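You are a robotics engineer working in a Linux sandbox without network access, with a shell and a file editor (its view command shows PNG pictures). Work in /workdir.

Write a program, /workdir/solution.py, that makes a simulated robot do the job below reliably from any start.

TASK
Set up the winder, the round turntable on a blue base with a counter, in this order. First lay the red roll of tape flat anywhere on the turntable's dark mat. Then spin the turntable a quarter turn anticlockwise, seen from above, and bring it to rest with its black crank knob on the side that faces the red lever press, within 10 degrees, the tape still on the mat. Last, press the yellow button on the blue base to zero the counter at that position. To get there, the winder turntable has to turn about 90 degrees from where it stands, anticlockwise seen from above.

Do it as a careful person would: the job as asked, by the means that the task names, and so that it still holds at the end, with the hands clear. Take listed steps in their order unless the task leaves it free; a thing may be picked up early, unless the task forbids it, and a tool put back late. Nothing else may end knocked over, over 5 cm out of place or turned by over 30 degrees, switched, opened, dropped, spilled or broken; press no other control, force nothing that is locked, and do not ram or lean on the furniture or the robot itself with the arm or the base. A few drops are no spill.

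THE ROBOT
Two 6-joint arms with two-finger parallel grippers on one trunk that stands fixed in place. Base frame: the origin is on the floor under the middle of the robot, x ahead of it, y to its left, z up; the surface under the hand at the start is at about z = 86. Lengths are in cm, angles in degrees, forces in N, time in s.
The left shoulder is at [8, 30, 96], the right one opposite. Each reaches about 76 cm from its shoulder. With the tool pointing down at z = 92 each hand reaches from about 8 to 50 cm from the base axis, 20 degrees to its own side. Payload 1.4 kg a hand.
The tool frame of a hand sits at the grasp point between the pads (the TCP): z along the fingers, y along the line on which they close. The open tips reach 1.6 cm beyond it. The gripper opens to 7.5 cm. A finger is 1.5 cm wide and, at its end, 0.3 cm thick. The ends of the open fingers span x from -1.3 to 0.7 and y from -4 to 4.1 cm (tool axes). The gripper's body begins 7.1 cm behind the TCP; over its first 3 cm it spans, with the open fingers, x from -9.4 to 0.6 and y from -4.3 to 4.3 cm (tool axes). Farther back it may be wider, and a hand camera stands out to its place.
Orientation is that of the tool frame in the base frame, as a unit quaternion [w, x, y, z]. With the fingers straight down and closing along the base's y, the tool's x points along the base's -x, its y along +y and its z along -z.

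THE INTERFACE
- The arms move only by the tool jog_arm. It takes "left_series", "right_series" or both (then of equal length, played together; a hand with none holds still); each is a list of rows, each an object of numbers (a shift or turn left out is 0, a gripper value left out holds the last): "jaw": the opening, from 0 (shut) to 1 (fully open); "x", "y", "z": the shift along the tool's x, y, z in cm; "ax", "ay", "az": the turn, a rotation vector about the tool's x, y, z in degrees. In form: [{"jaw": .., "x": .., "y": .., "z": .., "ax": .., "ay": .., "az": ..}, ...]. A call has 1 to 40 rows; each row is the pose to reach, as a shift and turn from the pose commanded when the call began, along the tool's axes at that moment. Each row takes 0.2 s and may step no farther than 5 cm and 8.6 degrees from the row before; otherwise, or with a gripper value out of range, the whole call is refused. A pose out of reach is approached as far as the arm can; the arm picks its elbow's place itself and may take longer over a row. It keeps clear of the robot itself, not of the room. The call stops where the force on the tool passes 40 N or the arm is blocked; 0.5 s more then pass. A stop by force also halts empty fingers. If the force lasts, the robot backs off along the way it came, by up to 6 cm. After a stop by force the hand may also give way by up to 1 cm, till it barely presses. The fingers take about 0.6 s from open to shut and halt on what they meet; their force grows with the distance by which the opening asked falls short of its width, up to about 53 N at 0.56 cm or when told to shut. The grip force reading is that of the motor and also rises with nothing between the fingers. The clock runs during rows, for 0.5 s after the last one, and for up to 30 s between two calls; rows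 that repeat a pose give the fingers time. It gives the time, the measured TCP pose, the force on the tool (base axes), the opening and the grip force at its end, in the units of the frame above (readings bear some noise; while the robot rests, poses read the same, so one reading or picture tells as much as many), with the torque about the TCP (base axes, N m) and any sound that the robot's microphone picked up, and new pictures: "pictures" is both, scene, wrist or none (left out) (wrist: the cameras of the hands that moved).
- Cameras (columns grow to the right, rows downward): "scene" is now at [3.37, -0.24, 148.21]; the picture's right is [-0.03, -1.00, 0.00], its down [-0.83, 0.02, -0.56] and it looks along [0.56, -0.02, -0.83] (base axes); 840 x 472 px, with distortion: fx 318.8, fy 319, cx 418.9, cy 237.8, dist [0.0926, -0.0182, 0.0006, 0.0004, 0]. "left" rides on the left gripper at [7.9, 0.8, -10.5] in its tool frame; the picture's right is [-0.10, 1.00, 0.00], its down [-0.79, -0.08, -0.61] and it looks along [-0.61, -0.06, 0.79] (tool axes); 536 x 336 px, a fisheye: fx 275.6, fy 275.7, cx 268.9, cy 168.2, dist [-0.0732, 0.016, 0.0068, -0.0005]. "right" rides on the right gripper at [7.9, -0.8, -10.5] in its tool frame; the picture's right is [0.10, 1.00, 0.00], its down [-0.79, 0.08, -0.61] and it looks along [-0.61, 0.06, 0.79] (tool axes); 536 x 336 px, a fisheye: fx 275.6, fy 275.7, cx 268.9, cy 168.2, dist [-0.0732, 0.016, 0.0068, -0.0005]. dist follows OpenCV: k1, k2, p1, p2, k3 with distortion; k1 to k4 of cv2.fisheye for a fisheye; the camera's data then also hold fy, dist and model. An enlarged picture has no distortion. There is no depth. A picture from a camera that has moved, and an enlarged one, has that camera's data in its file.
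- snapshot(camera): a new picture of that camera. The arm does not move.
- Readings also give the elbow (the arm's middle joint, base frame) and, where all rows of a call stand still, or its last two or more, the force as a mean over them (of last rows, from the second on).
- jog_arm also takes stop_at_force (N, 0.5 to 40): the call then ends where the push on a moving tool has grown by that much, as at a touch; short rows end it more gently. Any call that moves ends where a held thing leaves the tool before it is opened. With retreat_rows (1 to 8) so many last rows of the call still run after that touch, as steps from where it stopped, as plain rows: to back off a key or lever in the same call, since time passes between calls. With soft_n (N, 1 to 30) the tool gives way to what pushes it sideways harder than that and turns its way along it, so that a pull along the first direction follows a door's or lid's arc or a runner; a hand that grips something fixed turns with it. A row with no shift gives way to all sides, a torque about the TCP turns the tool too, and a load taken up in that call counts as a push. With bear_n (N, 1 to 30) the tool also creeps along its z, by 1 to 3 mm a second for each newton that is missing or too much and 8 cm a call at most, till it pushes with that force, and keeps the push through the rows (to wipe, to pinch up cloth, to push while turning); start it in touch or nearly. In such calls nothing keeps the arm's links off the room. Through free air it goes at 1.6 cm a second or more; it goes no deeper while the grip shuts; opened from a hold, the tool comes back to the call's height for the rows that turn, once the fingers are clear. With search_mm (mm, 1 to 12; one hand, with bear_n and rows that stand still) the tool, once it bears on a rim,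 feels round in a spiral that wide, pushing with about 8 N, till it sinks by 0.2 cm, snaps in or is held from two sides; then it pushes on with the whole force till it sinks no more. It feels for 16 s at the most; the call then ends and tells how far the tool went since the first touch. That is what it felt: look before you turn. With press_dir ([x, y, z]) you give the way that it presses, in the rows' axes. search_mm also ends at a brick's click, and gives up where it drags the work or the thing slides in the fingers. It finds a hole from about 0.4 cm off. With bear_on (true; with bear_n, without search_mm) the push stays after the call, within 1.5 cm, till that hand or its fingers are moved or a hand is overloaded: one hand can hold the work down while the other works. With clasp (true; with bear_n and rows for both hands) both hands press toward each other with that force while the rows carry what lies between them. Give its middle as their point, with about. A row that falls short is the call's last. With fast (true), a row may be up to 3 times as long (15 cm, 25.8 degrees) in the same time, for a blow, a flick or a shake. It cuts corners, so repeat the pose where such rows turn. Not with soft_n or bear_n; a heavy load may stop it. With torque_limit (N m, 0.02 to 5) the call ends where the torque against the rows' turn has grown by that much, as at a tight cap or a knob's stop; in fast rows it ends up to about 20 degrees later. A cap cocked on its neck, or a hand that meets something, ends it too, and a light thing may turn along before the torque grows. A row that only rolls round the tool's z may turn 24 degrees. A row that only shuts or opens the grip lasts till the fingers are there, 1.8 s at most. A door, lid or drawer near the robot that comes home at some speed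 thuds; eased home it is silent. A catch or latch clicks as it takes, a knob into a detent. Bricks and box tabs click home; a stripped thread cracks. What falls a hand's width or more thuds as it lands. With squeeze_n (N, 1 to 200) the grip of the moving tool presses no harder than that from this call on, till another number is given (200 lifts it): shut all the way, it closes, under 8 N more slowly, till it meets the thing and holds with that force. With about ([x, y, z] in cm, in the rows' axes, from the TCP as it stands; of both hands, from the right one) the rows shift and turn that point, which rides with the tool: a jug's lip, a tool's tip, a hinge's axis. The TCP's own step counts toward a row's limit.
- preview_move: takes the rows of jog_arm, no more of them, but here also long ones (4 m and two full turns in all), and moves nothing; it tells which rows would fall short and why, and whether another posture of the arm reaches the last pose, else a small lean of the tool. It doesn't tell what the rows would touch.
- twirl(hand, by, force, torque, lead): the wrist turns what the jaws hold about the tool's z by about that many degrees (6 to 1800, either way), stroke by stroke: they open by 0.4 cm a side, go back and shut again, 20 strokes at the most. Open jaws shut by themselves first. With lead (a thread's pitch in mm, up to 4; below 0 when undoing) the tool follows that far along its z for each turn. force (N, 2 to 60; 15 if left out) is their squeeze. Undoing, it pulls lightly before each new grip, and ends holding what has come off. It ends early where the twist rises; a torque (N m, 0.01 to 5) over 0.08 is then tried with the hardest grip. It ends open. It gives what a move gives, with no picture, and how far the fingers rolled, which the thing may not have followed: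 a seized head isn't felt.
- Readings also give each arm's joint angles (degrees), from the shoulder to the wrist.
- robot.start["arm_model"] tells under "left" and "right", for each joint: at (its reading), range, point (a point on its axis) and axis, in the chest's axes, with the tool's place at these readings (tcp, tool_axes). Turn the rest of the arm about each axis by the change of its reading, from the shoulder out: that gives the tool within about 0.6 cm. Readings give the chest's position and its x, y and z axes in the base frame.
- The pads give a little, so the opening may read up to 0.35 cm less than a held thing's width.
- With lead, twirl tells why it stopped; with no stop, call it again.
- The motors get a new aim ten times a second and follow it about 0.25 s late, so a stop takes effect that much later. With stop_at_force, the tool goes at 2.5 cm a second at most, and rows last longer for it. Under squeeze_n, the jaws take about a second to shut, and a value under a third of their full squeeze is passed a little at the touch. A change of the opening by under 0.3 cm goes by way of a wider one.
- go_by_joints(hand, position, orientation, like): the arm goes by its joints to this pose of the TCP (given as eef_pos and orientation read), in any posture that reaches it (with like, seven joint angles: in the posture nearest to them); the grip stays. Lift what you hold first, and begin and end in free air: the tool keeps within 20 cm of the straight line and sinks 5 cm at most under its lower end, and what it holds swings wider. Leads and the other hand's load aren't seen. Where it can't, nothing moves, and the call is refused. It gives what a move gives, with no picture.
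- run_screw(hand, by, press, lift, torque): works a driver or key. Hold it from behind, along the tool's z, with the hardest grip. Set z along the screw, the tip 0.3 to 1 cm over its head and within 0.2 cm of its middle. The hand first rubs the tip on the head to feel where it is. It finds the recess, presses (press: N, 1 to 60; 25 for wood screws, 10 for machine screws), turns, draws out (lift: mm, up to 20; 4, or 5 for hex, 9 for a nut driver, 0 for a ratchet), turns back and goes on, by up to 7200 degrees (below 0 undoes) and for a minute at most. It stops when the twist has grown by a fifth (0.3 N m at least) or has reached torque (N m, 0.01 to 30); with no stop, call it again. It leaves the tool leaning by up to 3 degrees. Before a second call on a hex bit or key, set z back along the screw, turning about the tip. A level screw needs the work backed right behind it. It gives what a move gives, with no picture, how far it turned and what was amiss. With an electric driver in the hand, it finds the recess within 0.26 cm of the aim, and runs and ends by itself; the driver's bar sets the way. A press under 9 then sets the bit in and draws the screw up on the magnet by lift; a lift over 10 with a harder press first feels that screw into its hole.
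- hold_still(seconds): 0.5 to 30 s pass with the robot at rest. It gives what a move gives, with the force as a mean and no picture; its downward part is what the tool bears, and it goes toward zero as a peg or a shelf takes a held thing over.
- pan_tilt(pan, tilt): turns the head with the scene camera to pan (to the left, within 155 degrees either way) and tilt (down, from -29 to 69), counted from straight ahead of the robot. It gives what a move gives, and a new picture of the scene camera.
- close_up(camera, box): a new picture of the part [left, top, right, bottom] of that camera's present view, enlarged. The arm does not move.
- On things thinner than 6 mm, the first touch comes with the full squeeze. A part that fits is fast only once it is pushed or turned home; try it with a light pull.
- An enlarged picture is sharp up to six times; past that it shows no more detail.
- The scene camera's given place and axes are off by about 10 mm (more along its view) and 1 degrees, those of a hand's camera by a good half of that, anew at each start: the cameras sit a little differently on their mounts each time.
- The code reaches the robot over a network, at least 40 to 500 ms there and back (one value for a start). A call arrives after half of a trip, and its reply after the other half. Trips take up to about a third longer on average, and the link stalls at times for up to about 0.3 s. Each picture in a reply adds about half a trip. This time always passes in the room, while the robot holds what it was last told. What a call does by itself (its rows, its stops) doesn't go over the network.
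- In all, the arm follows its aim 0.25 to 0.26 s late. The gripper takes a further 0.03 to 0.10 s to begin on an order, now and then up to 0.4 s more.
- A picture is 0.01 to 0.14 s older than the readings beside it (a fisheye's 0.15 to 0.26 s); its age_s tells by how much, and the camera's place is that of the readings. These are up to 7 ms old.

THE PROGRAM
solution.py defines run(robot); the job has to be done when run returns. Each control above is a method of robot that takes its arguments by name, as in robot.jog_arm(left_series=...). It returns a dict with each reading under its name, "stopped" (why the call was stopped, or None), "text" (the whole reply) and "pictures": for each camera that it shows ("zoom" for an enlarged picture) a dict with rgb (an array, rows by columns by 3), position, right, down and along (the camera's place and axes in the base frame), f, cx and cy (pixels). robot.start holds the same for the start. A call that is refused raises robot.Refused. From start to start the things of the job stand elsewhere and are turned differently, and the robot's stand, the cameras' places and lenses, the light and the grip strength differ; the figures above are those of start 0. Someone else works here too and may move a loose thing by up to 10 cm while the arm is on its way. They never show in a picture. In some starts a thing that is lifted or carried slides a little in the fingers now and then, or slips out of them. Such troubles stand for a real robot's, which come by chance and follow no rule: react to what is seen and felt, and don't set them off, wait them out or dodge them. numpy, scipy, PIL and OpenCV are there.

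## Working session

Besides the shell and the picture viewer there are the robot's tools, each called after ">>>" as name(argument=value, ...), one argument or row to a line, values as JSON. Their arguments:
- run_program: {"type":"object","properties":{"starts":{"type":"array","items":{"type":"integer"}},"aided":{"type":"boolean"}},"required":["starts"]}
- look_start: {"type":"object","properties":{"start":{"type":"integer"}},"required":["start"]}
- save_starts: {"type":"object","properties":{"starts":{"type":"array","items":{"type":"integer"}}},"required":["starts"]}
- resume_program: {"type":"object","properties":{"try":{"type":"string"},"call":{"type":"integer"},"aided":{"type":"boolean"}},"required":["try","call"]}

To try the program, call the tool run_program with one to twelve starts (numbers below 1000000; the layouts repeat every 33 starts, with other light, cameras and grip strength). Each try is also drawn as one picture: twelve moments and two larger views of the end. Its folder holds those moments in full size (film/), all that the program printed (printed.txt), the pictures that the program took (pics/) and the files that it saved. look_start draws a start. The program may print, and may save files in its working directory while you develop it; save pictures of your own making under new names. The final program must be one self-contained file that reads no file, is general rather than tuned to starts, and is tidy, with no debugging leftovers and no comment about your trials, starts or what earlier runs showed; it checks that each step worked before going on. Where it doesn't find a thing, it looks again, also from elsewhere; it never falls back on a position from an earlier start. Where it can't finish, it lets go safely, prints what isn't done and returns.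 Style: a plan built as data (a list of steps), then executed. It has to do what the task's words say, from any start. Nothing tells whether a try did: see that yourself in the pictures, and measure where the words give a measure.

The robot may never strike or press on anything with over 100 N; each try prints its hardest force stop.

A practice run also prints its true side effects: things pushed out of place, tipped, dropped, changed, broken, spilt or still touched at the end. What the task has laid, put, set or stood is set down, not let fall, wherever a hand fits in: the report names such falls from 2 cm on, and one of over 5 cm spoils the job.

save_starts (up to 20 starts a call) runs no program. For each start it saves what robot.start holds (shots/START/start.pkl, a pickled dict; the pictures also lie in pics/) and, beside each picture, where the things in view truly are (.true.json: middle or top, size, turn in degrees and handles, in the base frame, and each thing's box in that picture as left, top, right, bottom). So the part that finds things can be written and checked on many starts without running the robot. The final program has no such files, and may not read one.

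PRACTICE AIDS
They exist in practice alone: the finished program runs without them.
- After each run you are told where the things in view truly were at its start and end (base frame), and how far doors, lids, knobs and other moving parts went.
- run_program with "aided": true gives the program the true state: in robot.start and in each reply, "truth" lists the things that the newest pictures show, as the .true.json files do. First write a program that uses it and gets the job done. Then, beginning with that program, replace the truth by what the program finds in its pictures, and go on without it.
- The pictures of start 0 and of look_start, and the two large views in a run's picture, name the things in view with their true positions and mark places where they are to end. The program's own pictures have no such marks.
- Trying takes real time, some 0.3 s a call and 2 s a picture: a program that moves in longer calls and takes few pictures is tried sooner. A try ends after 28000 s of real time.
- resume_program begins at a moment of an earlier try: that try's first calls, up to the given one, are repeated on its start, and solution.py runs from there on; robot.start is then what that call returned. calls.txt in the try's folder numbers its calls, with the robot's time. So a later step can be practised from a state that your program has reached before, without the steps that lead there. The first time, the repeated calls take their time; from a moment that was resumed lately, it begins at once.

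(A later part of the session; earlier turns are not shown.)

```bash
cd /workdir && wc -l main.py && awk 'length>120{print FILENAME": "FNR": "length}' main.py && sed -n 1,330p main.py
```

```text
948 main.py
main.py: 193: 121
main.py: 212: 121
"""Set up the winder: lay the red tape on the mat, turn the table a quarter turn, zero the counter.

The scene camera finds the things and checks each step. The hand's camera measures the fingers
against the thing just before they touch it, because the arm's readings are not exact enough.
Lengths are in cm, angles in degrees, and poses are 4 x 4 matrices.
"""
from collections import Counter, namedtuple
from contextlib import suppress
from itertools import product

import cv2
import numpy as np
from numpy.linalg import inv, norm
from scipy.ndimage import map_coordinates
from scipy.spatial.transform import Rotation

# The winder, in its own frame: origin in the middle of the mat, z up, the counter towards -x.
BENCH_Z = 86.0
MAT_HEIGHT = 5.3
MAT_RADIUS = 11.0
RIM_RADIUS, RIM_TRACK, RIM_Z = 14.3, 12.8, -0.2
SPINDLE_RADIUS, SPINDLE_TOP = 1.1, 7.7
KNOB_ORBIT, KNOB_RADIUS, KNOB_TOP = 13.2, 0.82, 4.55
BUTTON, BUTTON_RADIUS = np.array([-16.1, -3.5, -1.25]), 0.92
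COUNTER_CORNERS, COUNTER_TOP = [(-18.5, -6.2), (-9.0, 6.2)], -1.7
QUARTER_TURN = 90.0
TURN_TOLERANCE = 4.0

TAPE_RADIUS, TAPE_CORE, TAPE_HEIGHT = 3.1, 2.02, 1.9
TAPE_ORBIT = 7.2
FLAT, UPRIGHT = np.cos(np.radians([10, 45]))

# The arm, and points of the hand in the tool frame.
ARM_BASE = {"left": np.array([6.0, 30.0, 96.0]), "right": np.array([6.0, -30.0, 96.0])}
SHOULDER_OFFSET, ARM_LENGTH, WRIST_LINK = 2.0, 51.6, 7.4
WRIST = np.array([-4.4, 0.0, -16.6])
# With its elbow nearly straight the arm is slow and falls short of what it reads.
LEAST_BEND, EASY_BEND = 21.0, 32.0
TIP = np.array([0.6, 0.0, 1.58])
FULL_OPENING, CAMERA_RADIUS = 7.5, 1.8
FIRM_GRIP, LOOSE_GRIPS = 25, (5, 2)
ROW_KEYS, ROW_SECONDS, MAX_ROWS = ("x", "y", "z", "ax", "ay", "az"), 0.2, 40

# The hand leans forward to reach, and may point a little to one side of the arm.
LEANS, SWINGS = range(46, 71, 2), (0, -10, 10, -20, 20)
# Between places the fingertips stay this far from the spindle, and this high over the mat.
KEEP_OFF, CARRY_HEIGHT = 21.0, 2.5
# The arm is soft, so aiming this far below the rim presses on it with a few newtons.
RIM_PRESS = 2.0
# The fingertips trail their aim along the rim by about this angle.
STROKE_LOSS = 2.0
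UP = np.array([0.0, 0.0, 1.0])


class Setback(Exception):
    """A step did not go as planned and has to be tried again."""


# ---------------------------------------------------------------- geometry

def turn(vector):
    return Rotation.from_rotvec(vector, degrees=True).as_matrix()


def turn_vector(matrix):
    return Rotation.from_matrix(matrix[:3, :3]).as_rotvec(degrees=True)


def frame(position=(0, 0, 0), axes=np.eye(3)):
    pose = np.eye(4)
    pose[:3, :3], pose[:3, 3] = axes, position
    return pose


def offset(six):
    """The pose given by a shift and a rotation vector."""
    return frame(six[:3], turn(six[3:6]))


def carry(pose, points):
    return np.asarray(points, float) @ pose[:3, :3].T + pose[:3, 3]


def polar(radius, angle, z=0.0):
    return np.array([radius * np.cos(np.radians(angle)), radius * np.sin(np.radians(angle)), z])


def bearing(vector):
    return np.degrees(np.arctan2(vector[1], vector[0]))


def wrap(angle):
    return (angle + 180.0) % 360.0 - 180.0


def ring(radius, z, count=48):
    return np.array([polar(radius, angle, z) for angle in np.arange(count) * 360.0 / count])


def tool_pose(place, heading, lean, point=TIP):
    """The pose that puts a point of the hand at a place, the fingers leaning from down towards heading."""
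    axes = turn(heading * UP) @ turn([0.0, 180.0 - lean, 0.0])
    return frame(place - axes @ point, axes)


def drawn_back(pose, back, up):
    return frame(polar(-back, bearing(pose[:3, 2]), up)) @ pose


def between(start, end, share):
    move = inv(start) @ end
    return start @ offset(share * np.r_[move[:3, 3], turn_vector(move)])


def level_distance(one, other):
    return norm(one[:2] - other[:2])


# ---------------------------------------------------------------- pictures

# An outline that shows in one colour channel, higher inside than outside by at least `contrast`.
# Solid shapes are given by points whose hull is seen, the others by the line itself.
Shape = namedtuple("Shape", "points channel contrast solid")

MAT = Shape(np.r_[ring(MAT_RADIUS, 0.0, 72), ring(MAT_RADIUS, RIM_Z, 72)], "dark", 8, True)
BUTTON_CAP = Shape(np.r_[ring(0.8, 0.0), ring(BUTTON_RADIUS, -0.12), ring(BUTTON_RADIUS, -0.5)] + BUTTON,
                   "yellow", 15, True)
KNOB = Shape(np.r_[ring(KNOB_RADIUS, 1.05), ring(KNOB_RADIUS, KNOB_TOP - 0.3), ring(0.55, KNOB_TOP)]
             + [KNOB_ORBIT, 0, 0], "dark", 4, True)
TAPE_ROLL = Shape(np.r_[ring(TAPE_RADIUS, TAPE_HEIGHT / 2), ring(TAPE_RADIUS, -TAPE_HEIGHT / 2)], "red", 12, True)
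TAPE_HOLE = Shape(ring(TAPE_CORE, TAPE_HEIGHT / 2), "not red", 10, True)
FINGER_EDGE = np.array([(-2.55, 0, -1.15), (-1.97, 0, -0.18), (-1.53, 0, 0.45), (-0.48, 0, 1.56), (0.5, 0, 1.57),
                        (0.6, 0.3, 1.55), (0.6, 0.46, 0.63), (0.6, 0.76, -1.05), (0.6, 1.32, -2.46),
                        (0.6, 1.81, -3.62)])


class View:
    """A picture with its camera. `seen` always means the pose of a thing in the camera's frame."""

    def __init__(self, picture):
        axes = Rotation.from_matrix(np.c_[picture["right"], picture["down"], picture["along"]]).as_matrix()
        self.pose = frame(picture["position"], axes)
        self.focal = np.array([picture["f"], picture.get("fy", picture["f"])])
        self.centre = np.array([picture["cx"], picture["cy"]])
        self.fisheye = picture.get("model") == "fisheye"
        self.distortion = np.array(picture.get("dist", np.zeros(5)), float)
        r, g, b = np.moveaxis(cv2.GaussianBlur(picture["rgb"].astype(np.float32), (0, 0), 0.7), 2, 0)
        red = r - (g + b) / 2
        self.channels = {"dark": -(r + g + b) / 5, "yellow": np.minimum(r, g) - b, "red": red, "not red": -red}
        self.red_mask = (r > 1.6 * np.maximum(g, b)) & (red > 25)

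    def project(self, points):
        k = self.distortion
        if self.fisheye:
            off_axis = np.hypot(points[:, 0], points[:, 1]) + 1e-9
            angle = np.arctan2(off_axis, points[:, 2])
            flat = points[:, :2] * (angle * np.polyval([*k[::-1], 1], angle ** 2) / off_axis)[:, None]
        else:
            x, y = np.clip(points[:, :2] / np.maximum(points[:, 2:], 1e-3), -1.8, 1.8).T
            q = x * x + y * y
            gain = np.polyval([k[4], k[1], k[0], 1], q)
            flat = np.c_[x * gain + 2 * k[2] * x * y + k[3] * (q + 2 * x * x),
                         y * gain + 2 * k[3] * x * y + k[2] * (q + 2 * y * y)]
        return flat * self.focal + self.centre

    def rays(self, pixels):
        undistort = cv2.fisheye.undistortPoints if self.fisheye else cv2.undistortPoints
        flat = undistort(((pixels - self.centre) / self.focal)[:, None], np.eye(3), self.distortion)[:, 0]
        rays = np.c_[flat, np.ones(len(flat))]
        return rays / norm(rays, axis=1, keepdims=True)

    def sample(self, channel, pixels):
        return map_coordinates(self.channels[channel], [pixels[..., 1], pixels[..., 0]], order=1, cval=np.nan)

    def outline(self, seen, shape):
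        """Evenly spaced points on a shape's outline, with their pixels and outward normals."""
        points = shape.points
        pixels = self.project(carry(seen, points))
        if shape.solid:
            hull = cv2.convexHull(pixels.astype(np.float32), returnPoints=False).ravel()
            points, pixels = points[np.r_[hull, hull[0]]], pixels[np.r_[hull, hull[0]]]
        length = np.r_[0, np.cumsum(norm(np.diff(pixels, axis=0), axis=1))]
        marks = np.linspace(0, length[-1], int(np.clip(length[-1] / 3, 16, 120)) + 1)
        points = np.stack([np.interp(marks, length, column) for column in points.T], axis=1)
        along = np.diff(self.project(carry(seen, points)), axis=0)
        points = (points[1:] + points[:-1]) / 2
        normals = np.c_[along[:, 1], -along[:, 0]] / (norm(along, axis=1, keepdims=True) + 1e-9)
        return points, self.project(carry(seen, points)), normals

    def match(self, seen, shape, shifts=np.zeros((1, 2))):
        """How well the outline lies on an edge (-1 to 1), for each shift of it in the picture."""
        _, pixels, normals = self.outline(seen, shape)
        inside, outside = (self.sample(shape.channel, pixels + shifts[:, None] + side * normals) for side in (-2.5, 2.5))
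        return np.clip(np.nan_to_num(inside - outside) / (2 * shape.contrast), -1, 1).mean(axis=1)

    def best_shift(self, seen, shapes, reach):
        """The score of the best shift in the picture, and the sideways move in space that gives it."""
        shifts = np.array(list(product(np.arange(-reach, reach + 1, 3.0), repeat=2)))
        scores = sum(self.match(seen, shape, shifts) for shape in shapes)
        middle = carry(seen, np.concatenate([shape.points for shape in shapes]).mean(axis=0, keepdims=True))
        ray = self.rays(self.project(middle) + shifts[scores.argmax()])[0]
        return scores.max(), ray * norm(middle) - middle[0]

    def edges(self, seen, shape, reach):
        """The edge nearest to each point of the outline, within `reach` pixels."""
        points, pixels, normals = self.outline(seen, shape)
        steps = np.arange(-reach - 1.5, reach + 1.6, 0.5)
        profile = self.sample(shape.channel, pixels[:, None] + normals[:, None] * steps[:, None])
        drop, steps = np.nan_to_num(profile[:, :-4] - profile[:, 4:]), steps[2:-2]
        peak = 1 + (drop * (1 - 0.4 * (steps / reach) ** 2))[:, 1:-1].argmax(axis=1)
        before, at, after = (drop[np.arange(len(peak)), peak + k] for k in (-1, 0, 1))
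        distance = steps[peak] + np.clip(0.25 * (before - after) / np.minimum(before - 2 * at + after, -1e-6), -0.5, 0.5)
        found = (at > shape.contrast) & ~np.isnan(profile).any(axis=1)
        return points, pixels + normals * distance[:, None], normals, found

    def fit(self, model, shapes, prior, spread, guess=None, reaches=(10, 6, 4, 3, 2)):
        """Adjust the numbers that `model` turns into a seen pose until the outlines lie on edges.

        Gives the numbers and, for each shape, the share of its outline that was confirmed.
        """
        def misses(numbers, points, edges, normals):
            return ((self.project(carry(model(numbers), points)) - edges) * normals).sum(axis=1)

        numbers = np.array(prior if guess is None else guess, float)
        trust = 1 / np.square(spread)
        for reach in reaches:
            parts = [self.edges(model(numbers), shape, reach) for shape in shapes]
            *data, found = (np.concatenate(column) for column in zip(*parts))
            for _ in range(3):
                miss = misses(numbers, *data)
                slopes = np.stack([(misses(numbers + step, *data) - miss) / 1e-3
                                   for step in 1e-3 * np.eye(len(numbers))], axis=1)
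                weighted = slopes.T * found / (1 + (3 * miss / reach) ** 2) / (reach / 2) ** 2
                numbers = numbers - np.linalg.solve(weighted @ slopes + np.diag(trust),
                                                    weighted @ miss + trust * (numbers - prior))
        return numbers, [np.mean(found & (abs(misses(numbers, *data)) < 1.5)) for *data, found in parts]

    def red_patches(self):
        """Where the tape's middle would be, in the camera's frame, if a red patch were the tape."""
        mask = cv2.morphologyEx(self.red_mask.astype(np.uint8), cv2.MORPH_CLOSE, np.ones((3, 3), np.uint8))
        places = []
        for contour in cv2.findContours(mask, cv2.RETR_EXTERNAL, cv2.CHAIN_APPROX_NONE)[0]:
            if cv2.contourArea(contour) < 40:
                continue
            # Only the thick part counts, so that a red wire beside the roll does not widen it.
            patch = cv2.drawContours(np.zeros_like(mask), [cv2.approxPolyDP(contour, 0.5, True)], 0, 1, cv2.FILLED)
            width = int(cv2.distanceTransform(patch, cv2.DIST_L2, 3).max() / 2) | 1
            patch = cv2.morphologyEx(patch, cv2.MORPH_OPEN, np.ones((width, width), np.uint8))
            rays = self.rays(cv2.convexHull(cv2.findNonZero(patch))[:, 0].astype(float))
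            gaps = norm(rays[:, None] - rays, axis=2)
            middle = rays[list(np.unravel_index(gaps.argmax(), gaps.shape))].sum(axis=0)
            places.append(middle / norm(middle) * 2.06 * TAPE_RADIUS / gaps.max())
        return places

    def knob_angle(self, seen):
        """The knob's bearing from the spindle in the winder's frame, or None if it is hidden."""
        def model(numbers):
            return seen @ frame(axes=turn(numbers[0] * UP)) @ frame([numbers[1], 0, 0])

        def likeness(angle):
            barrel = carry(model([angle, 0]), [(KNOB_ORBIT, 0, z) for z in np.linspace(0, KNOB_TOP - 0.5, 8)])
            darkness = np.nan_to_num(self.sample("dark", self.project(barrel)), nan=-150).mean()
            return self.match(model([angle, 0]), KNOB)[0] + darkness / 50

        rough = max(np.arange(0, 360, 2.0), key=likeness)
        fits = [self.fit(model, [KNOB], [rough + aside, 0], [3.0, 0.3], reaches=(5, 3, 2)) for aside in range(-6, 7, 3)]
        (angle, _), (share,) = max(fits, key=lambda fit: fit[1])
        return angle if share > 0.55 else None


# ---------------------------------------------------------------- the head

Tape = namedtuple("Tape", "place axis")


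class Head:
    """The scene camera. Its mount error is learnt from the winder, which stands level on the bench."""

    GAZES = [(0, 48), (25, 42), (-25, 42), (0, 62)]

    def __init__(self, robot):
        self.robot = robot
        self.correction = np.eye(4)
        self.overview = None

    def views(self):
        """Pictures of the bench, from one gaze after another."""
        for pan, tilt in self.GAZES:
            yield View(self.robot.pan_tilt(pan=pan, tilt=tilt)["pictures"]["scene"])

    def seen(self, view, pose):
        return inv(view.pose @ self.correction) @ pose

    def enlarge(self, view, place, radius):
        pixels = view.project(carry(self.seen(view, frame(place)), np.r_[ring(radius, -4), ring(radius, 4)]))
        height, width = view.red_mask.shape
        box = np.clip(np.r_[pixels.min(axis=0), pixels.max(axis=0)], 0, [width, height] * 2)
        if min(box[2:] - box[:2]) < 20:
            return view
        return View(self.robot.close_up(camera="scene", box=[int(side) for side in box])["pictures"]["zoom"])

    def dark_disc(self, view):
        """The place at the mat's height that looks most like a dark disc inside a light ring."""
        places = np.array(list(product(np.arange(35, 105.0), np.arange(-60, 60.0), [BENCH_Z + MAT_HEIGHT])))
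        inner, outer = (view.sample("dark", view.project(carry(self.seen(view, np.eye(4)), (
            places[:, None] + ring(radius, 0, 24)).reshape(-1, 3)))) for radius in (9.3, 12.7))
        votes = np.clip(np.nan_to_num(np.log((outer - 5) / (inner - 5))) / 0.4, -1, 1)
        return places[votes.reshape(len(places), -1).mean(axis=1).argmax()]

    def measure_winder(self, view):
        """The winder's pose, the knob's angle and the enlarged picture that shows them, or None."""
        place = self.dark_disc(view)
        zoom = self.enlarge(view, place, 19.0)

        def winder(numbers):
            return frame([*numbers[6:8], place[2]], turn(numbers[8] * UP))

        def model(numbers):
            return inv(zoom.pose @ offset(numbers)) @ winder(numbers)

        spread = [1.0] * 3 + [1.0] * 3 + [10.0, 10.0, 30.0]
        prior = np.r_[np.zeros(6), place[:2], 0.0]
        guess = np.r_[self.correction[:3, 3], turn_vector(self.correction), prior[6:]]
        guess, _ = zoom.fit(model, [MAT], prior, spread, guess, reaches=(20, 14, 8, 4))
        yaws = np.arange(-180, 180, 1.5)
        caps = np.array([carry(model(np.r_[guess[:8], yaw]), BUTTON) for yaw in yaws])
        yellow = np.nan_to_num(zoom.sample("yellow", zoom.project(caps)))
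        prior[8] = guess[8] = yaws[np.convolve(yellow, np.ones(5), "same").argmax()]
        numbers, shares = zoom.fit(model, [MAT, BUTTON_CAP], prior, spread, guess)
        knob = zoom.knob_angle(model(numbers)) if min(shares) > 0.45 else None
```

```bash
cd /workdir && sed -n 330,660p main.py
```

```text
        knob = zoom.knob_angle(model(numbers)) if min(shares) > 0.45 else None
        if knob is None:
            return None
        self.correction, self.overview = offset(numbers), view
        return winder(numbers), knob, zoom

    def barest(self, places):
        """Of places on the bench, the one whose surroundings look the most even."""
        view = self.overview
        disc = np.concatenate([ring(radius, -TAPE_HEIGHT / 2) for radius in np.arange(1, 8.0)])

        def clutter(place):
            return np.nan_to_num(view.sample("dark", view.project(carry(self.seen(view, frame(place)), disc)))).std()

        return min(places, key=clutter)

    def fit_tape(self, view, place, axis):
        """The tape that fits best near a place and an axis, and the confirmed shares of its outline and its hole."""
        camera, shapes = view.pose @ self.correction, [TAPE_ROLL, TAPE_HOLE]
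        sight = place - camera[:3, 3]
        axes = frame(axes=turn(90 * np.cross(UP, axis if axis @ sight < 0 else -axis)))

        def model(numbers):
            return inv(camera) @ frame(place) @ offset(numbers) @ axes

        _, shift = view.best_shift(model(np.zeros(6)), shapes, 3 * int(view.focal[0] / norm(sight)))
        numbers, shares = view.fit(model, shapes, np.zeros(6), [3, 3, 1, 8, 8, 8],
                                   np.r_[camera[:3, :3] @ shift, 0, 0, 0], reaches=(6, 4, 2))
        pose = camera @ model(numbers)
        return Tape(pose[:3, 3], pose[:3, 2]), shares

    def find_tape(self, view, winder):
        """The red roll wherever it lies, stands or leans, or None."""
        camera = view.pose @ self.correction
        eye, found = camera[:3, 3], []
        for patch in view.red_patches():
            ray = camera[:3, :3] @ patch / norm(patch)
            for axis in [UP] + [polar(1, angle) for angle in range(0, 180, 30)]:
                rest = TAPE_HEIGHT / 2 if axis is UP else TAPE_RADIUS
                high, low = (eye + ray * (level + rest - eye[2]) / ray[2] for level in (winder[2, 3], BENCH_Z))
                on_table = level_distance(high, winder[:3, 3]) < RIM_RADIUS
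                place = high if on_table else low
                if not 0.6 < norm(place - eye) / norm(patch) < 1.25 or norm(place[:2]) > 95:
                    continue
                tape, (outline, hole) = self.fit_tape(view, place, axis)
                share = (outline + hole) / 2
                # On the turntable the spindle may hide a part of the roll; seen edge-on, it shows no hole.
                if share > (0.45 if on_table else 0.7) or outline > 0.92:
                    found.append((share, tape))
                if share > 0.85:
                    break
        return max(found, key=lambda fit: fit[0], default=(0, None))[1]


# ---------------------------------------------------------------- the hands

class Hand:
    """One arm. Poses are where the hand truly is; `error` says how that differs from the readings."""

    def __init__(self, robot, side):
        self.robot, self.side, self.base = robot, side, ARM_BASE[side]
        self.sign = 1 if side == "left" else -1
        self.error = np.zeros(6)
        self.sounds = []
        self.note(robot.start)
        self.aim = self.reading
        self.stated_mount = inv(self.reading) @ View(robot.start["pictures"][side]).pose
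        self.mount = None
        self.taken_from = None

    def note(self, reply):
        w, *xyz = reply[self.side + "_orientation"]
        self.reading = frame(reply[self.side + "_eef_pos"], Rotation.from_quat([*xyz, w]).as_matrix())
        self.opening = reply[self.side + "_width"]
        self.sounds.append(str(reply.get("heard")))

    def true(self, reading, error):
        return frame(error[:3]) @ reading @ frame(WRIST, turn(error[3:6])) @ frame(-WRIST)

    def as_read(self, pose):
        return frame(-self.error[:3]) @ pose @ frame(WRIST, turn(-self.error[3:])) @ frame(-WRIST)

    @property
    def pose(self):
        return self.true(self.reading, self.error)

    @property
    def tip(self):
        return carry(self.pose, TIP)

    @property
    def holding(self):
        return self.taken_from is not None

    def heading_to(self, place):
        return bearing(place - self.base)

    def bend(self, pose):
        """How far from straight the elbow is in a pose; zero if the pose is out of reach."""
        reading = self.as_read(pose)
        wrist = carry(reading, WRIST) - self.base
        outward = polar(1, bearing(wrist))
        link = outward * (reading[:3, 2] @ outward) + UP * reading[2, 2]
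        span = norm(wrist - WRIST_LINK * link / norm(link) - SHOULDER_OFFSET * outward)
        return 2 * np.degrees(np.arccos(min(span / ARM_LENGTH, 1.0)))

    # -- moving

    def jog(self, rows, **options):
        reply = self.robot.jog_arm(**{self.side + "_series": rows}, **options)
        self.note(reply)
        # Rows count from the pose last commanded, which the robot resets when it stops or falls short.
        if reply["stopped"]:
            self.aim = self.reading
        elif "out of reach" in reply["text"]:
            self.aim = frame(self.aim[:3, 3], self.reading[:3, :3])
            self.check_aim(3.0)
        if self.holding and self.opening < 1.6 * TAPE_RADIUS:
            self.taken_from = None
            raise Setback("the tape slipped out of the fingers")
        if reply["stopped"]:
            raise Setback(f"the {self.side} arm was stopped: {reply['stopped']}")

    def check_aim(self, allowed):
        """Take the reading for the commanded pose where the two differ by more than the joints' lag."""
        lag = inv(self.aim) @ self.reading
        if max(norm(lag[:3, 3]), norm(turn_vector(lag))) > allowed:
            self.aim = self.reading

    def follow(self, path, speed=15.0, **options):
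        """Aim at the poses in turn, in straight lines, with a gentle start and end."""
        corners = [self.true(self.aim, self.error), *path]
        poses = [between(*leg, share) for leg in zip(corners, path) for share in (0, 0.25, 0.5, 0.75)] + corners[-1:]
        clock = np.cumsum([0] + [max(norm((end - start)[:3, 3]) / speed, norm(turn_vector(inv(start) @ end)) / 25,
                                     abs(self.bend(end) - self.bend(start)) / 40, 1e-6)
                                 for start, end in zip(poses, poses[1:])])
        count = int(np.ceil(1.25 * clock[-1] / ROW_SECONDS)) + 1
        even = np.r_[1:count + 1, count] / count
        ticks = clock[-1] * (even - 0.25 * np.sin(2 * np.pi * even) / (2 * np.pi))
        marks = np.minimum(np.interp(ticks, clock, range(len(poses))), len(poses) - 1 - 1e-9)
        steps = [self.as_read(between(poses[int(mark)], poses[int(mark) + 1], mark % 1)) for mark in marks]
        for first in range(0, len(steps), MAX_ROWS):
            moves = [inv(self.aim) @ step for step in steps[first:first + MAX_ROWS]]
            self.aim = self.aim @ moves[-1]
            rows = [dict(zip(ROW_KEYS, map(float, np.r_[move[:3, 3], turn_vector(move)]))) for move in moves]
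            self.jog(rows, **options)

    def go(self, *path, speed=15.0):
        """Follow a path through free air and make sure that the hand got to its end."""
        self.follow(path, speed)
        miss = norm(self.pose[:3, 3] - path[-1][:3, 3])
        if miss > 3.0:
            raise Setback(f"the {self.side} hand stays {miss:.1f} cm short of its goal")

    def lower(self, pose):
        """Come down on a pose slowly. The last bit makes up for the joints' lag, which is steady by then."""
        near = drawn_back(pose, 0.3, 1.2)
        self.go(near, speed=4.0)
        lag = np.clip(near[:3, 3] - self.pose[:3, 3], [-0.6, -0.6, -1.3], 0.6)
        self.go(frame(lag) @ pose, speed=2.0)
        return lag

    def press(self, pose, depth, **options):
        """Aim below a surface. The soft wrist would skid forward on it, so the aim also draws back."""
        self.follow([drawn_back(pose, 0.2 * depth, -depth)], speed=2.5, **options)

    def rise(self, height):
        """Lift the fingertips to a height, drawing back no more than the arm's reach demands."""
        up = height - self.tip[2] + 0.8
        if up > 1.0:
            poses = [drawn_back(self.pose, back, up) for back in np.arange(0, 12, 0.25)]
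            self.go(next((pose for pose in poses if self.bend(pose) > LEAST_BEND - 2), poses[-1]), speed=5.0)

    def grip(self, opening):
        self.taken_from = None
        self.jog([{"jaw": opening / FULL_OPENING}] * 3, squeeze_n=FIRM_GRIP)

    def parked(self, swing=15):
        return tool_pose(self.base + polar(21, self.sign * swing, 6.0), self.sign * swing, 25)

    def is_parked(self):
        return level_distance(self.tip, self.base) < 26 and self.tip[2] > BENCH_Z + 10

    # -- seeing

    def look(self):
        """A picture from the hand's camera, once the arm has come to rest."""
        for _ in range(4):
            before = self.tip
            self.note(self.robot.hold_still(seconds=0.5))
            if norm(self.tip - before) < 0.1:
                break
        view = View(self.robot.snapshot(camera=self.side)["pictures"][self.side])
        self.reading = view.pose @ inv(self.stated_mount)
        return view

    def calibrate(self):
        """Find how the camera sits on the hand from the outline of the open fingers."""
        self.grip(FULL_OPENING)
        view = self.look()
        edge = FINGER_EDGE + [0, self.opening / 2, 0]
        fingers = [Shape(edge, "dark", 10, False), Shape(edge[::-1] * [1, -1, 1], "dark", 10, False)]
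        seen = inv(self.stated_mount)
        _, shift = view.best_shift(seen, fingers, 36)
        numbers, shares = view.fit(lambda six: offset(six) @ seen, fingers, np.zeros(6), [0.4] * 6,
                                   np.r_[shift, 0, 0, 0], reaches=(8, 5, 3, 2))
        if min(shares) > 0.6:
            self.mount = inv(offset(numbers) @ seen)

    def seen(self, pose, error):
        return inv(self.true(self.reading, error) @ self.mount) @ pose

    def sight_winder(self, winder):
        """Correct the hand's pose by a picture of the winder."""
        view, shapes = self.look(), [MAT, BUTTON_CAP]
        camera = (self.pose @ self.mount)[:3, :3]
        for sizes in ([0], [0, -1, 1]):
            guesses = []
            for nearer, pitch, roll in product(sizes, repeat=3):
                guess = self.error + np.r_[2.0 * nearer * camera[:, 2], 0.0, 3.0 * pitch, 4.0 * roll]
                score, shift = view.best_shift(self.seen(winder, guess), shapes, 48)
                guesses.append((score, guess - np.r_[camera @ shift, 0, 0, 0]))
            guesses.sort(key=lambda guess: -guess[0])
            fits = [view.fit(lambda six: self.seen(winder, six), shapes, self.error, [2.0] * 3 + [3.0] * 3, guess)
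                    for _, guess in guesses[:5]]
            error, shares = max(fits, key=lambda fit: sum(fit[1]))
            if min(shares) > 0.55:
                self.error = error
                return
        raise Setback(f"the {self.side} camera does not show the winder clearly")

    def sight_tape(self, place):
        """The middle of the tape that lies flat near a place."""
        view, camera = self.look(), self.pose @ self.mount
        patches = [carry(camera, patch) for patch in view.red_patches()]
        fits = [view.fit(lambda six: inv(camera) @ offset(six), [TAPE_ROLL, TAPE_HOLE], np.r_[patch, 0, 0, 0], [3] * 6)
                for patch in patches if norm(patch - place) < 15 and abs(patch[2] - place[2]) < 4]
        numbers, shares = max(fits, key=lambda fit: sum(fit[1]), default=(None, [0, 0]))
        if min(shares) < 0.5:
            raise Setback(f"the {self.side} camera does not show the tape lying where it was")
        return numbers[:3]

    def sight_held_tape(self):
        """The middle of the held tape in the tool frame."""
        patches = [carry(self.mount, patch) for patch in self.look().red_patches()]
        middle = min(patches, key=norm, default=None)
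        if middle is None or norm(middle) > 4.0:
            raise Setback("the tape does not show between the fingers")
        return middle * [1, 0, 1]

    # -- room

    def clearance(self, pose, opening, winder, knob):
        """The least gap on the way in to a pose: of the camera to anything, of the fingers to what tops their tips."""
        widths = [(opening / 2 + np.interp(z, [-5.5, -1, 1.6], [2.5, 0.8, 0.3]), z) for z in np.arange(1.6, -8.5, -1)]
        hand = [(0.6, y, z) for width, z in widths + [(4.3, -10)] for y in np.linspace(-width, width, 7)]
        stalk = np.linspace([-1.5, 0, -12.5], self.stated_mount[:3, 3], 9)
        points = np.array([carry(inv(winder) @ drawn_back(pose, back, min(2 * back, 3.0)), np.r_[hand, stalk])
                           for back in np.arange(0, 13, 1.5)])
        flat, heights = points[..., :2], points[..., 2]
        tops = np.array([KNOB_TOP, SPINDLE_TOP, RIM_Z, BUTTON[2], COUNTER_TOP, -MAT_HEIGHT])
        beside = np.array([norm(flat - polar(KNOB_ORBIT, knob)[:2], axis=2) - KNOB_RADIUS,
                           norm(flat, axis=2) - SPINDLE_RADIUS, norm(flat, axis=2) - RIM_RADIUS,
                           norm(flat - BUTTON[:2], axis=2) - BUTTON_RADIUS,
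                           norm(flat - np.clip(flat, *COUNTER_CORNERS), axis=2), np.zeros_like(heights)])
        gaps = np.hypot(np.maximum(beside, 0), np.maximum(heights - tops[:, None, None], 0))
        return min(gaps[..., -1].min() - CAMERA_RADIUS, gaps[tops > heights[0, 0] + 0.4].min(initial=np.inf))


# ---------------------------------------------------------------- the job

Stance = namedtuple("Stance", "cost poses")


def best(stances):
    return min(filter(None, stances), key=lambda stance: stance.cost, default=None)


class Job:
    """What is known about the bench, and the steps that work on it."""

    def __init__(self, robot):
        self.robot = robot
        self.head = Head(robot)
        self.hands = [Hand(robot, side) for side in ("left", "right")]
        self.hand = None
        self.winder = self.knob = self.goal = self.tape = None
        self.pushes_left = 3
        self.zeroed = False

    @property
    def pivot(self):
        return self.winder[:3, 3]

    # -- getting ready and looking

    def get_ready(self):
        for hand in self.hands:
            if hand.mount is None:
                hand.calibrate()
            hand.rise(BENCH_Z + 7)
            hand.go(hand.parked())
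            if hand.mount is None:
                hand.calibrate()

    def inspect(self):
        """Measure the knob and the tape in the winder's frame; look elsewhere and move the arms if one is hidden."""
        self.knob = self.tape = None
        for swing in (None, 50):
            for hand in self.hands if swing else []:
                hand.go(hand.parked(swing))
            for view in self.head.views():
                views = [view]
                if self.knob is None:
                    measured = self.head.measure_winder(view)
                    if measured is None:
                        continue
                    winder, self.knob, zoom = measured
                    views.insert(0, zoom)
                if self.winder is None:
                    self.winder, self.goal = winder, self.knob + QUARTER_TURN
                    self.hand = min(self.hands, key=lambda hand: norm(self.pivot - hand.base))
                tape = next(filter(None, (self.head.find_tape(view, winder) for view in views)), None)
                if tape:
                    self.tape = Tape(carry(inv(winder), tape.place), tape.axis @ winder[:3, :3])
                    return

    def face_winder(self, hand):
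        """Hold a hand in front of the winder and measure from there where it truly is."""
        distance = max(24.0, level_distance(self.pivot, hand.base) - 57.0)
        for side_step, lean in ((0, 46), (-10, 40), (10, 52)):
```

```bash
cd /workdir && sed -n '660,$p' main.py; echo ------; cat devtail.py; echo ------; cat margins.py
```

```text
        for side_step, lean in ((0, 46), (-10, 40), (10, 52)):
            heading = hand.heading_to(self.pivot) + side_step * hand.sign
            self.travel(hand, tool_pose(self.pivot + polar(-distance, heading, 8.5), heading, lean))
            try:
                return hand.sight_winder(self.winder)
            except Setback as trouble:
                failure = trouble
        raise failure

    # -- checks

    def is_ready(self):
        return self.knob is not None and all(hand.mount is not None for hand in self.hands)

    def tape_lies_within(self, radius):
        return (self.tape is not None and abs(self.tape.axis[2]) > FLAT and self.tape.place[2] > 0
                and norm(self.tape.place[:2]) < radius)

    def tape_is_on_mat(self):
        """Wholly on the mat while the tape may still be pushed in; after that its edge may overhang a little."""
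        overhang = 0.2 if self.pushes_left > 0 else TAPE_RADIUS / 2
        return self.tape_lies_within(MAT_RADIUS - TAPE_RADIUS + overhang)

    def knob_faces_press(self):
        return self.knob is not None and abs(wrap(self.goal - self.knob)) < TURN_TOLERANCE

    def counter_is_zeroed(self):
        return self.zeroed

    # -- moving about the winder

    def travel(self, hand, pose):
        """Go to a pose; the hand leaves and enters the winder's surroundings only along its heading."""
        path = []
        for share in np.linspace(0, 1, 7):
            via = between(hand.true(hand.aim, hand.error), pose, share)
            while level_distance(carry(via, TIP), self.pivot) < KEEP_OFF:
                via = drawn_back(via, 0.5, 0)
            path.append(via)
        hand.go(*path, pose)

    def withdraw(self):
        """Bring the hands clear, higher up if they meet something; a held tape first goes back to its place."""
        for height, hand in product((CARRY_HEIGHT, KNOB_TOP + 2, SPINDLE_TOP + 2), self.hands):
            try:
                if hand.holding:
                    hand.rise(self.pivot[2] + height)
                    self.set_down(hand, hand.taken_from)
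                if not hand.is_parked():
                    hand.rise(self.pivot[2] + height)
                    self.travel(hand, hand.parked())
                    hand.check_aim(1.5)
            except Setback as trouble:
                print(f"While withdrawing: {trouble}.")

    def let_go(self):
        """Lower a tape that is still held straight down until it touches, open the hand and withdraw."""
        for hand in self.hands:
            if hand.holding:
                with suppress(Setback):
                    hand.follow([drawn_back(hand.pose, 0, BENCH_Z - hand.tip[2])], speed=2.5, stop_at_force=10)
                hand.grip(FULL_OPENING)
        self.withdraw()

    def stance(self, hand, places, opening, point=TIP, knob_turn=0.0, leans=LEANS):
        """The best way to hold a point of the hand at places, one after another; None if there is none."""
        stances = []
        for swing in SWINGS:
            heading = hand.heading_to(np.mean(places, axis=0)) + swing
            for lean in leans:
                poses = [tool_pose(place, heading, lean, point) for place in places]
                strain = EASY_BEND - min(EASY_BEND, *map(hand.bend, poses))
                if strain > EASY_BEND - LEAST_BEND:
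                    continue
                gap = min(hand.clearance(pose, opening, self.winder, self.knob + turned)
                          for pose, turned in zip(poses, np.linspace(0, knob_turn, len(poses))))
                if gap > 1.0:
                    stances.append(Stance(lean + abs(swing) / 5 + strain - 4 * min(gap, 2.0), poses))
                if not strain:
                    break
        return best(stances)

    # -- the tape

    def grasp(self, hand, middle):
        """The pose with the open fingers on both sides of the lying tape, or None if out of reach."""
        underside = middle - TAPE_HEIGHT / 2 * UP
        misread = max(BENCH_Z - underside[2], 0.0) * UP
        stance = self.stance(hand, [underside + misread + 0.2 * UP], FULL_OPENING)
        return stance and frame(-misread) @ stance.poses[0]

    def pick_up(self, hand, middle):
        """Close in on the tape, looking again at each stop in case it has been moved, and lift it."""
        hand.grip(FULL_OPENING)
        settled = 0
        for _ in range(6):
            pose = self.grasp(hand, middle)
            if pose is None:
                raise Setback(f"the {hand.side} hand cannot get at the tape")
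            if settled == 2:
                break
            if settled:
                hand.go(drawn_back(pose, 2.5, 3.2), speed=6.0)
            else:
                self.travel(hand, drawn_back(pose, 5.0, 6.0))
            previous, middle = middle, hand.sight_tape(middle)
            settled = settled + 1 if norm(middle - previous) < (3.0, 1.5)[settled] else 0
        else:
            raise Setback("the tape does not stay in one place")
        hand.lower(pose)
        hand.grip(0.0)
        if not 1.8 * TAPE_RADIUS < hand.opening < 2.15 * TAPE_RADIUS:
            hand.grip(FULL_OPENING)
            raise Setback("the fingers did not close across the tape")
        hand.taken_from = pose
        hand.rise(self.pivot[2] + CARRY_HEIGHT)

    def set_down(self, hand, pose):
        """Lower the tape until it touches, and let it settle flat in a loose grip before letting go."""
        self.travel(hand, drawn_back(pose, 1.5, 3.5))
        hand.lower(pose)
        try:
            for squeeze in LOOSE_GRIPS:
                if hand.pose[2, 3] > pose[2, 3] + 0.3:
                    hand.press(pose, 1.0, squeeze_n=squeeze)
        finally:
            hand.grip(FULL_OPENING)
        hand.rise(hand.tip[2] + 3.0)

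    def spot_on_mat(self, held):
        """The pose that lays the held tape on the mat, beside the knob, as far in as the arm can reach."""
        nearest = bearing(carry(inv(self.winder), self.hand.base))
        for radius in (TAPE_ORBIT, 7.8, 8.6, 9.4, 10.2):
            spots = [polar(radius, nearest + aside, TAPE_HEIGHT / 2) for aside in range(-72, 73, 6)]
            stance = best(self.stance(self.hand, [spot], FULL_OPENING, held) for spot in carry(self.winder, spots))
            if stance:
                return stance.poses[0]
        raise Setback("no spot on the mat is within reach")

    def carry_to_mat(self, middle):
        hand = self.hand
        self.pick_up(hand, middle)
        self.travel(hand, drawn_back(self.spot_on_mat(hand.sight_held_tape()), 14.0, 3.5))
        self.set_down(hand, self.spot_on_mat(hand.sight_held_tape()))

    def pass_over(self, helper, middle):
        """Have the other hand bring the tape to a bare place in front of the winder."""
        places = carry(self.winder, list(product((-28, -32, -36), range(-12, 13, 4), [TAPE_HEIGHT / 2 - MAT_HEIGHT])))
        shared = [place for place in places if all(level_distance(place, hand.base) < 60 for hand in self.hands)]
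        place = self.head.barest(shared or places)
        self.pick_up(helper, middle)
        stance = self.stance(helper, [place], FULL_OPENING, helper.sight_held_tape())
        if stance is None:
            raise Setback("there is no place to pass the tape over")
        self.set_down(helper, stance.poses[0])

    def nudge(self, hand, ways):
        """Draw the shut fingertips along the handiest of some straight ways, each given by its two ends."""
        stance = best(self.stance(hand, way, 0.0, leans=range(34, 71, 2)) for way in ways)
        if stance is None:
            raise Setback(f"the {hand.side} fingertips cannot get at the tape")
        start, end = stance.poses
        hand.grip(0.0)
        self.travel(hand, drawn_back(start, 1.5, 3.5))
        lag = hand.lower(start)
        hand.go(frame(lag) @ end, speed=2.0)
        hand.go(drawn_back(end, 2.0, 3.0), speed=4.0)

    def push_in(self, middle):
        """Slide a tape that overhangs the mat's edge inwards."""
        self.pushes_left -= 1
        inward, distance = bearing(self.pivot - middle), level_distance(middle, self.pivot) - TAPE_ORBIT
        self.nudge(self.hand, [[middle + polar(along - TAPE_RADIUS - 0.4, inward + aside, 0.5 - TAPE_HEIGHT / 2)
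                                for along in (-1.5, distance)] for aside in (0, -20, 20)])

    def draw_out(self, hand, middle):
        """Hook a tape that the open fingers cannot get round by its hole and draw it into the open."""
        outward = bearing(polar(1, bearing(middle - self.pivot)) - polar(1, hand.heading_to(middle)))
        hole = np.r_[middle[:2], max(middle[2], BENCH_Z + TAPE_HEIGHT / 2)]
        self.nudge(hand, [[hole, hole + polar(5.0, outward)]])

    def lay_over(self, hand, middle, axis):
        """Tip a tape that stands or leans on its edge onto its upper face."""
        faces = [face for face in (axis, -axis) if face[2] > -0.1]
        self.nudge(hand, [[middle + polar(along, bearing(face), 1.8) for along in (-4.0, 4.0)] for face in faces])

    def lay_tape(self):
        """Carry the tape to the mat; or, if it lies badly for that, first put it better."""
        if self.tape is None:
            raise Setback("the tape is nowhere to be seen")
        middle, axis = carry(self.winder, self.tape.place), self.winder[:3, :3] @ self.tape.axis
        hand = self.hand
        self.face_winder(hand)
        if self.tape_lies_within(RIM_RADIUS):
            return self.push_in(middle)
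        if self.stance(hand, [middle], 0.0) is None:
            hand, = (other for other in self.hands if other is not hand)
            self.withdraw()
            self.face_winder(hand)
        if abs(axis[2]) < UPRIGHT:
            self.lay_over(hand, middle, axis)
        elif self.grasp(hand, middle) is None:
            self.draw_out(hand, middle)
        elif hand is self.hand:
            self.carry_to_mat(middle)
        else:
            self.pass_over(hand, middle)

    # -- the turntable

    def stroke(self, angle):
        """Poses that draw the fingertips along the rim through an angle, or through a part of it."""
        nearest = bearing(carry(inv(self.winder), self.hand.base))
        for part in (angle, angle / 2, angle / 4):
            arcs = [[polar(RIM_TRACK, nearest + aside + share * part, RIM_Z) for share in np.linspace(-0.5, 0.5, 7)]
                    for aside in (0, -8, 8, -16, 16, -30, 30)]
            stance = best(self.stance(self.hand, arc, 0.0, knob_turn=part) for arc in carry(self.winder, arcs))
            if stance:
                return stance.poses
        raise Setback("no stretch of the rim is within reach")

    def turn_table(self):
        """Lead the table round with the shut fingertips on its rim, and hold it still before they lift off."""
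        hand, self.pushes_left = self.hand, 0
        hand.grip(0.0)
        self.face_winder(hand)
        angle = wrap(self.goal - self.knob)
        poses = self.stroke(angle + np.sign(angle) * STROKE_LOSS)
        self.travel(hand, drawn_back(poses[0], 1.5, 3.5))
        hand.lower(poses[0])
        hand.press(poses[0], RIM_PRESS)
        hand.follow([drawn_back(pose, 0.2 * RIM_PRESS, -RIM_PRESS) for pose in poses[1:]], speed=4.0)
        hand.rise(hand.tip[2] + 3.0)

    # -- the button

    def press_button(self):
        """Set the shut fingertips on the button and push harder and harder until it clicks."""
        hand = self.hand
        hand.grip(0.0)
        self.face_winder(hand)
        button = carry(self.winder, BUTTON)
        stance = self.stance(hand, [button + polar(-0.2, hand.heading_to(button))], 0.0, leans=range(40, 56, 2))
        if stance is None:
            raise Setback("the button is out of reach")
        pose, = stance.poses
        self.travel(hand, drawn_back(pose, 1.5, 3.5))
        hand.sight_winder(self.winder)
        hand.sounds.clear()
        hand.lower(pose)
        for depth in (1.7, 2.4, 3.1, 3.8):
            hand.press(pose, depth)
            if "click" in " ".join(hand.sounds):
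                hand.press(pose, depth + 0.7)
                self.zeroed = True
                return
        raise Setback("the button did not click")


Step = namedtuple("Step", "aim act check tries")

PLAN = [
    Step("find the winder with the hands ready", Job.get_ready, Job.is_ready, 4),
    Step("lay the tape flat on the mat", Job.lay_tape, Job.tape_is_on_mat, 8),
    Step("turn the knob a quarter turn, to the press", Job.turn_table, Job.knob_faces_press, 6),
    Step("press the yellow button", Job.press_button, Job.counter_is_zeroed, 3),
]


def run(robot):
    job = Job(robot)
    tries = Counter()
    while True:
        open_steps = [step for step in PLAN if not step.check(job)]
        if not open_steps:
            print("Done.")
            return
        step = open_steps[0]
        if tries[step] == step.tries:
            job.let_go()
            print("Not done: " + "; ".join(step.aim for step in open_steps) + ".")
            return
        tries[step] += 1
        job.zeroed = False
        for action in (step.act, Job.withdraw, Job.inspect):
            try:
                action(job)
            except (Setback, robot.Refused) as trouble:
                print(f"While trying to {step.aim}: {trouble}.")
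------


# ---- development logging (not part of the final program)
import pickle as _pickle, sys as _sys, traceback as _tb, time as _time
np.set_printoptions(precision=2, suppress=True, linewidth=170)
_run = run
_NOTES = open('notes.txt', 'w')
def _note(*a): print(*a, file=_NOTES, flush=True)
class _Log:
    def __init__(s, robot):
        s._r = robot; s.start = robot.start; s.Refused = robot.Refused
        if 'left' not in (s.start.get('pictures') or {}) or 'left_eef_pos' not in s.start or s.start['t'] > 0:
            s.start = dict(robot.hold_still(seconds=0.5)); s.start['pictures'] = {c: robot.snapshot(camera=c)['pictures'][c] for c in ('left', 'right')}
            s.resumed = True
        else: s.resumed = False
        s.log = [('start', {}, s.start)]
    def __getattr__(s, n):
        f = getattr(s._r, n)
        def g(**k):
            r = f(**k); s.log.append((n, k, r))
            if n == 'jog_arm':
                side = 'left' if 'left_series' in k else 'right'; rows = k[side + '_series']
                extra = [l for l in r['text'].split('\n') if not l.startswith(('t:', 'left_', 'right_', 'chest', 'head', 'left joints', 'right joints'))]
                _note('  #%d' % (len(s.log) - 1), r['t'], side[0], len(rows), r[side + '_eef_pos'], 'F', r[side + '_contact_force'], 'w', r[side + '_width'], 'el', r[side + '_joint angles'][3], r['stopped'] or '', *extra)
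            else: _note('  #%d' % (len(s.log) - 1), n, *k.values())
            return r
        return g
_FITS = []
def _trace(cls, name, show):
    if not hasattr(cls, name): return
    f = getattr(cls, name)
    def g(self, *a, **k):
        _FITS.clear(); t0 = _time.process_time()
        try: r = f(self, *a, **k)
        except Setback as e: _note(name, 'SETBACK', e, _best(6), _best(8)); raise
        _note(name, *show(self, a, r), '(%.1fs)' % (_time.process_time() - t0)); return r
    setattr(cls, name, g)
_lean = lambda p: (p[:3, 3], 'head %.1f lean %.1f' % (bearing(p[:3, 2]), np.degrees(np.arccos(-p[2, 2]))))
_fit = View.fit
def _fit2(self, *a, **k):
    r = _fit(self, *a, **k); _FITS.append(r); return r
View.fit = _fit2
def _best(n):
    c = [f for f in _FITS if len(f[0]) == n]
    return np.array(max(c, key=lambda f: sum(f[1]))[1]) if c else None
_r1 = lambda x: None if x is None else round(float(x), 1)
_trace(Hand, 'sight_winder', lambda s, a, r: (s.error, _best(6), *_lean(s.pose)))
_trace(Hand, 'sight_tape', lambda s, a, r: (_best(6), 'tape', r))
_trace(Hand, 'sight_held_tape', lambda s, a, r: (r,))
_trace(Hand, 'sight_button', lambda s, a, r: (r, 'tip', s.tip, [(f[0], np.array(f[1])) for f in _FITS]))
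_trace(Hand, 'lower', lambda s, a, r: (*_lean(a[0]), 'miss', s.pose[:3, 3] - a[0][:3, 3], 'tip', s.tip))
_trace(Hand, 'press', lambda s, a, r: ('tip', s.tip, 'aim', carry(s.true(s.aim, s.error), TIP)))
_trace(Job, 'spot_on_mat', lambda s, a, r: (*_lean(r), 'spot', carry(inv(s.winder) @ r, a[0]), 'gap', _r1(s.hand.clearance(r, 7.5, s.winder, s.knob))))
_trace(Job, 'stroke', lambda s, a, r: (_r1(a[0]), *_lean(r[0]), 'from', _r1(bearing(carry(inv(s.winder) @ r[0], TIP))), 'to', _r1(bearing(carry(inv(s.winder) @ r[-1], TIP)))))
def _insp(s, a, r):
    if _ROBOT.resumed and s.goal is not None: s.goal = 270.0
    return (None if s.winder is None else (s.pivot, _r1(bearing(s.winder[:3, 0]))), 'knob', _r1(s.knob), _best(2), 'tape', *(s.tape or ()), s.tape and _r1(norm(s.tape.place[:2])), _best(6))
_trace(Job, 'inspect', _insp)
def run(robot):
    global _ROBOT
    _ROBOT = rb = _Log(robot)
    try: _run(rb)
    finally: _pickle.dump(rb.log, open('log.pkl', 'wb'))
------
import sys,re,numpy as np,pickle
num=lambda t:[float(x) for x in re.findall(r'-?\d+\.?\d*',t)]
for run in sys.argv[1:]:
    L=open(run+'/notes.txt').read().split('\n')
    sw=[re.findall(r'\[([^\]]*)\]',l) for l in L if l.startswith('sight_winder') and 'SETBACK' not in l]
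    sh=np.array([num(x[1]) for x in sw]); er=np.array([num(x[0]) for x in sw])
    st=[min(num(re.findall(r'\[([^\]]*)\]',l)[0])) for l in L if l.startswith('sight_tape') and 'SETBACK' not in l]
    ins=[l for l in L if l.startswith('inspect')]
    ts=[np.mean(num(re.findall(r'\[([^\]]*)\]',l)[-1])) for l in ins]
    ks=[num(m.group(1))[0] for l in ins for m in [re.search(r'knob \S+ \[([^\]]*)\]',l)] if m]
    rel=[];btn=[];mode=None
    for l in L:
        if l.startswith('spot_on_mat'): mode='t'; spot=l
        elif l.startswith(('stroke','inspect')): mode=None if l.startswith('inspect') else 's'
        elif l.startswith('lower') and mode=='t': rel.append(num(l.split('tip')[1])[2])
        elif l.startswith('press') and mode=='t': rel[-1]=num(l)[2]
        elif l.startswith('press') and mode is None: btn.append(num(l)[2])
    F=[np.linalg.norm(num(m.group(1))) for l in L for m in [re.search(r' F \[([^\]]*)\]',l)] if m]
    el=min(float(m.group(1)) for l in L for m in [re.search(r' el (\S+)',l)] if m)
    print(run[5:],'win',sh.min(0),'err',np.round(er[0],1),'tape %.2f/%.2f'%(min(st),min(ts)),'knob',min(ks,default=0),'rel',rel,'gap',re.search(r'gap (\S+)',spot).group(1),'btn',len(btn),'F %.0f el %.0f'%(max(F),el),'n',len(ins),'pans',sum('pan_tilt' in l for l in L),'SB' if any('SETBACK' in l for l in L) else '')
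```

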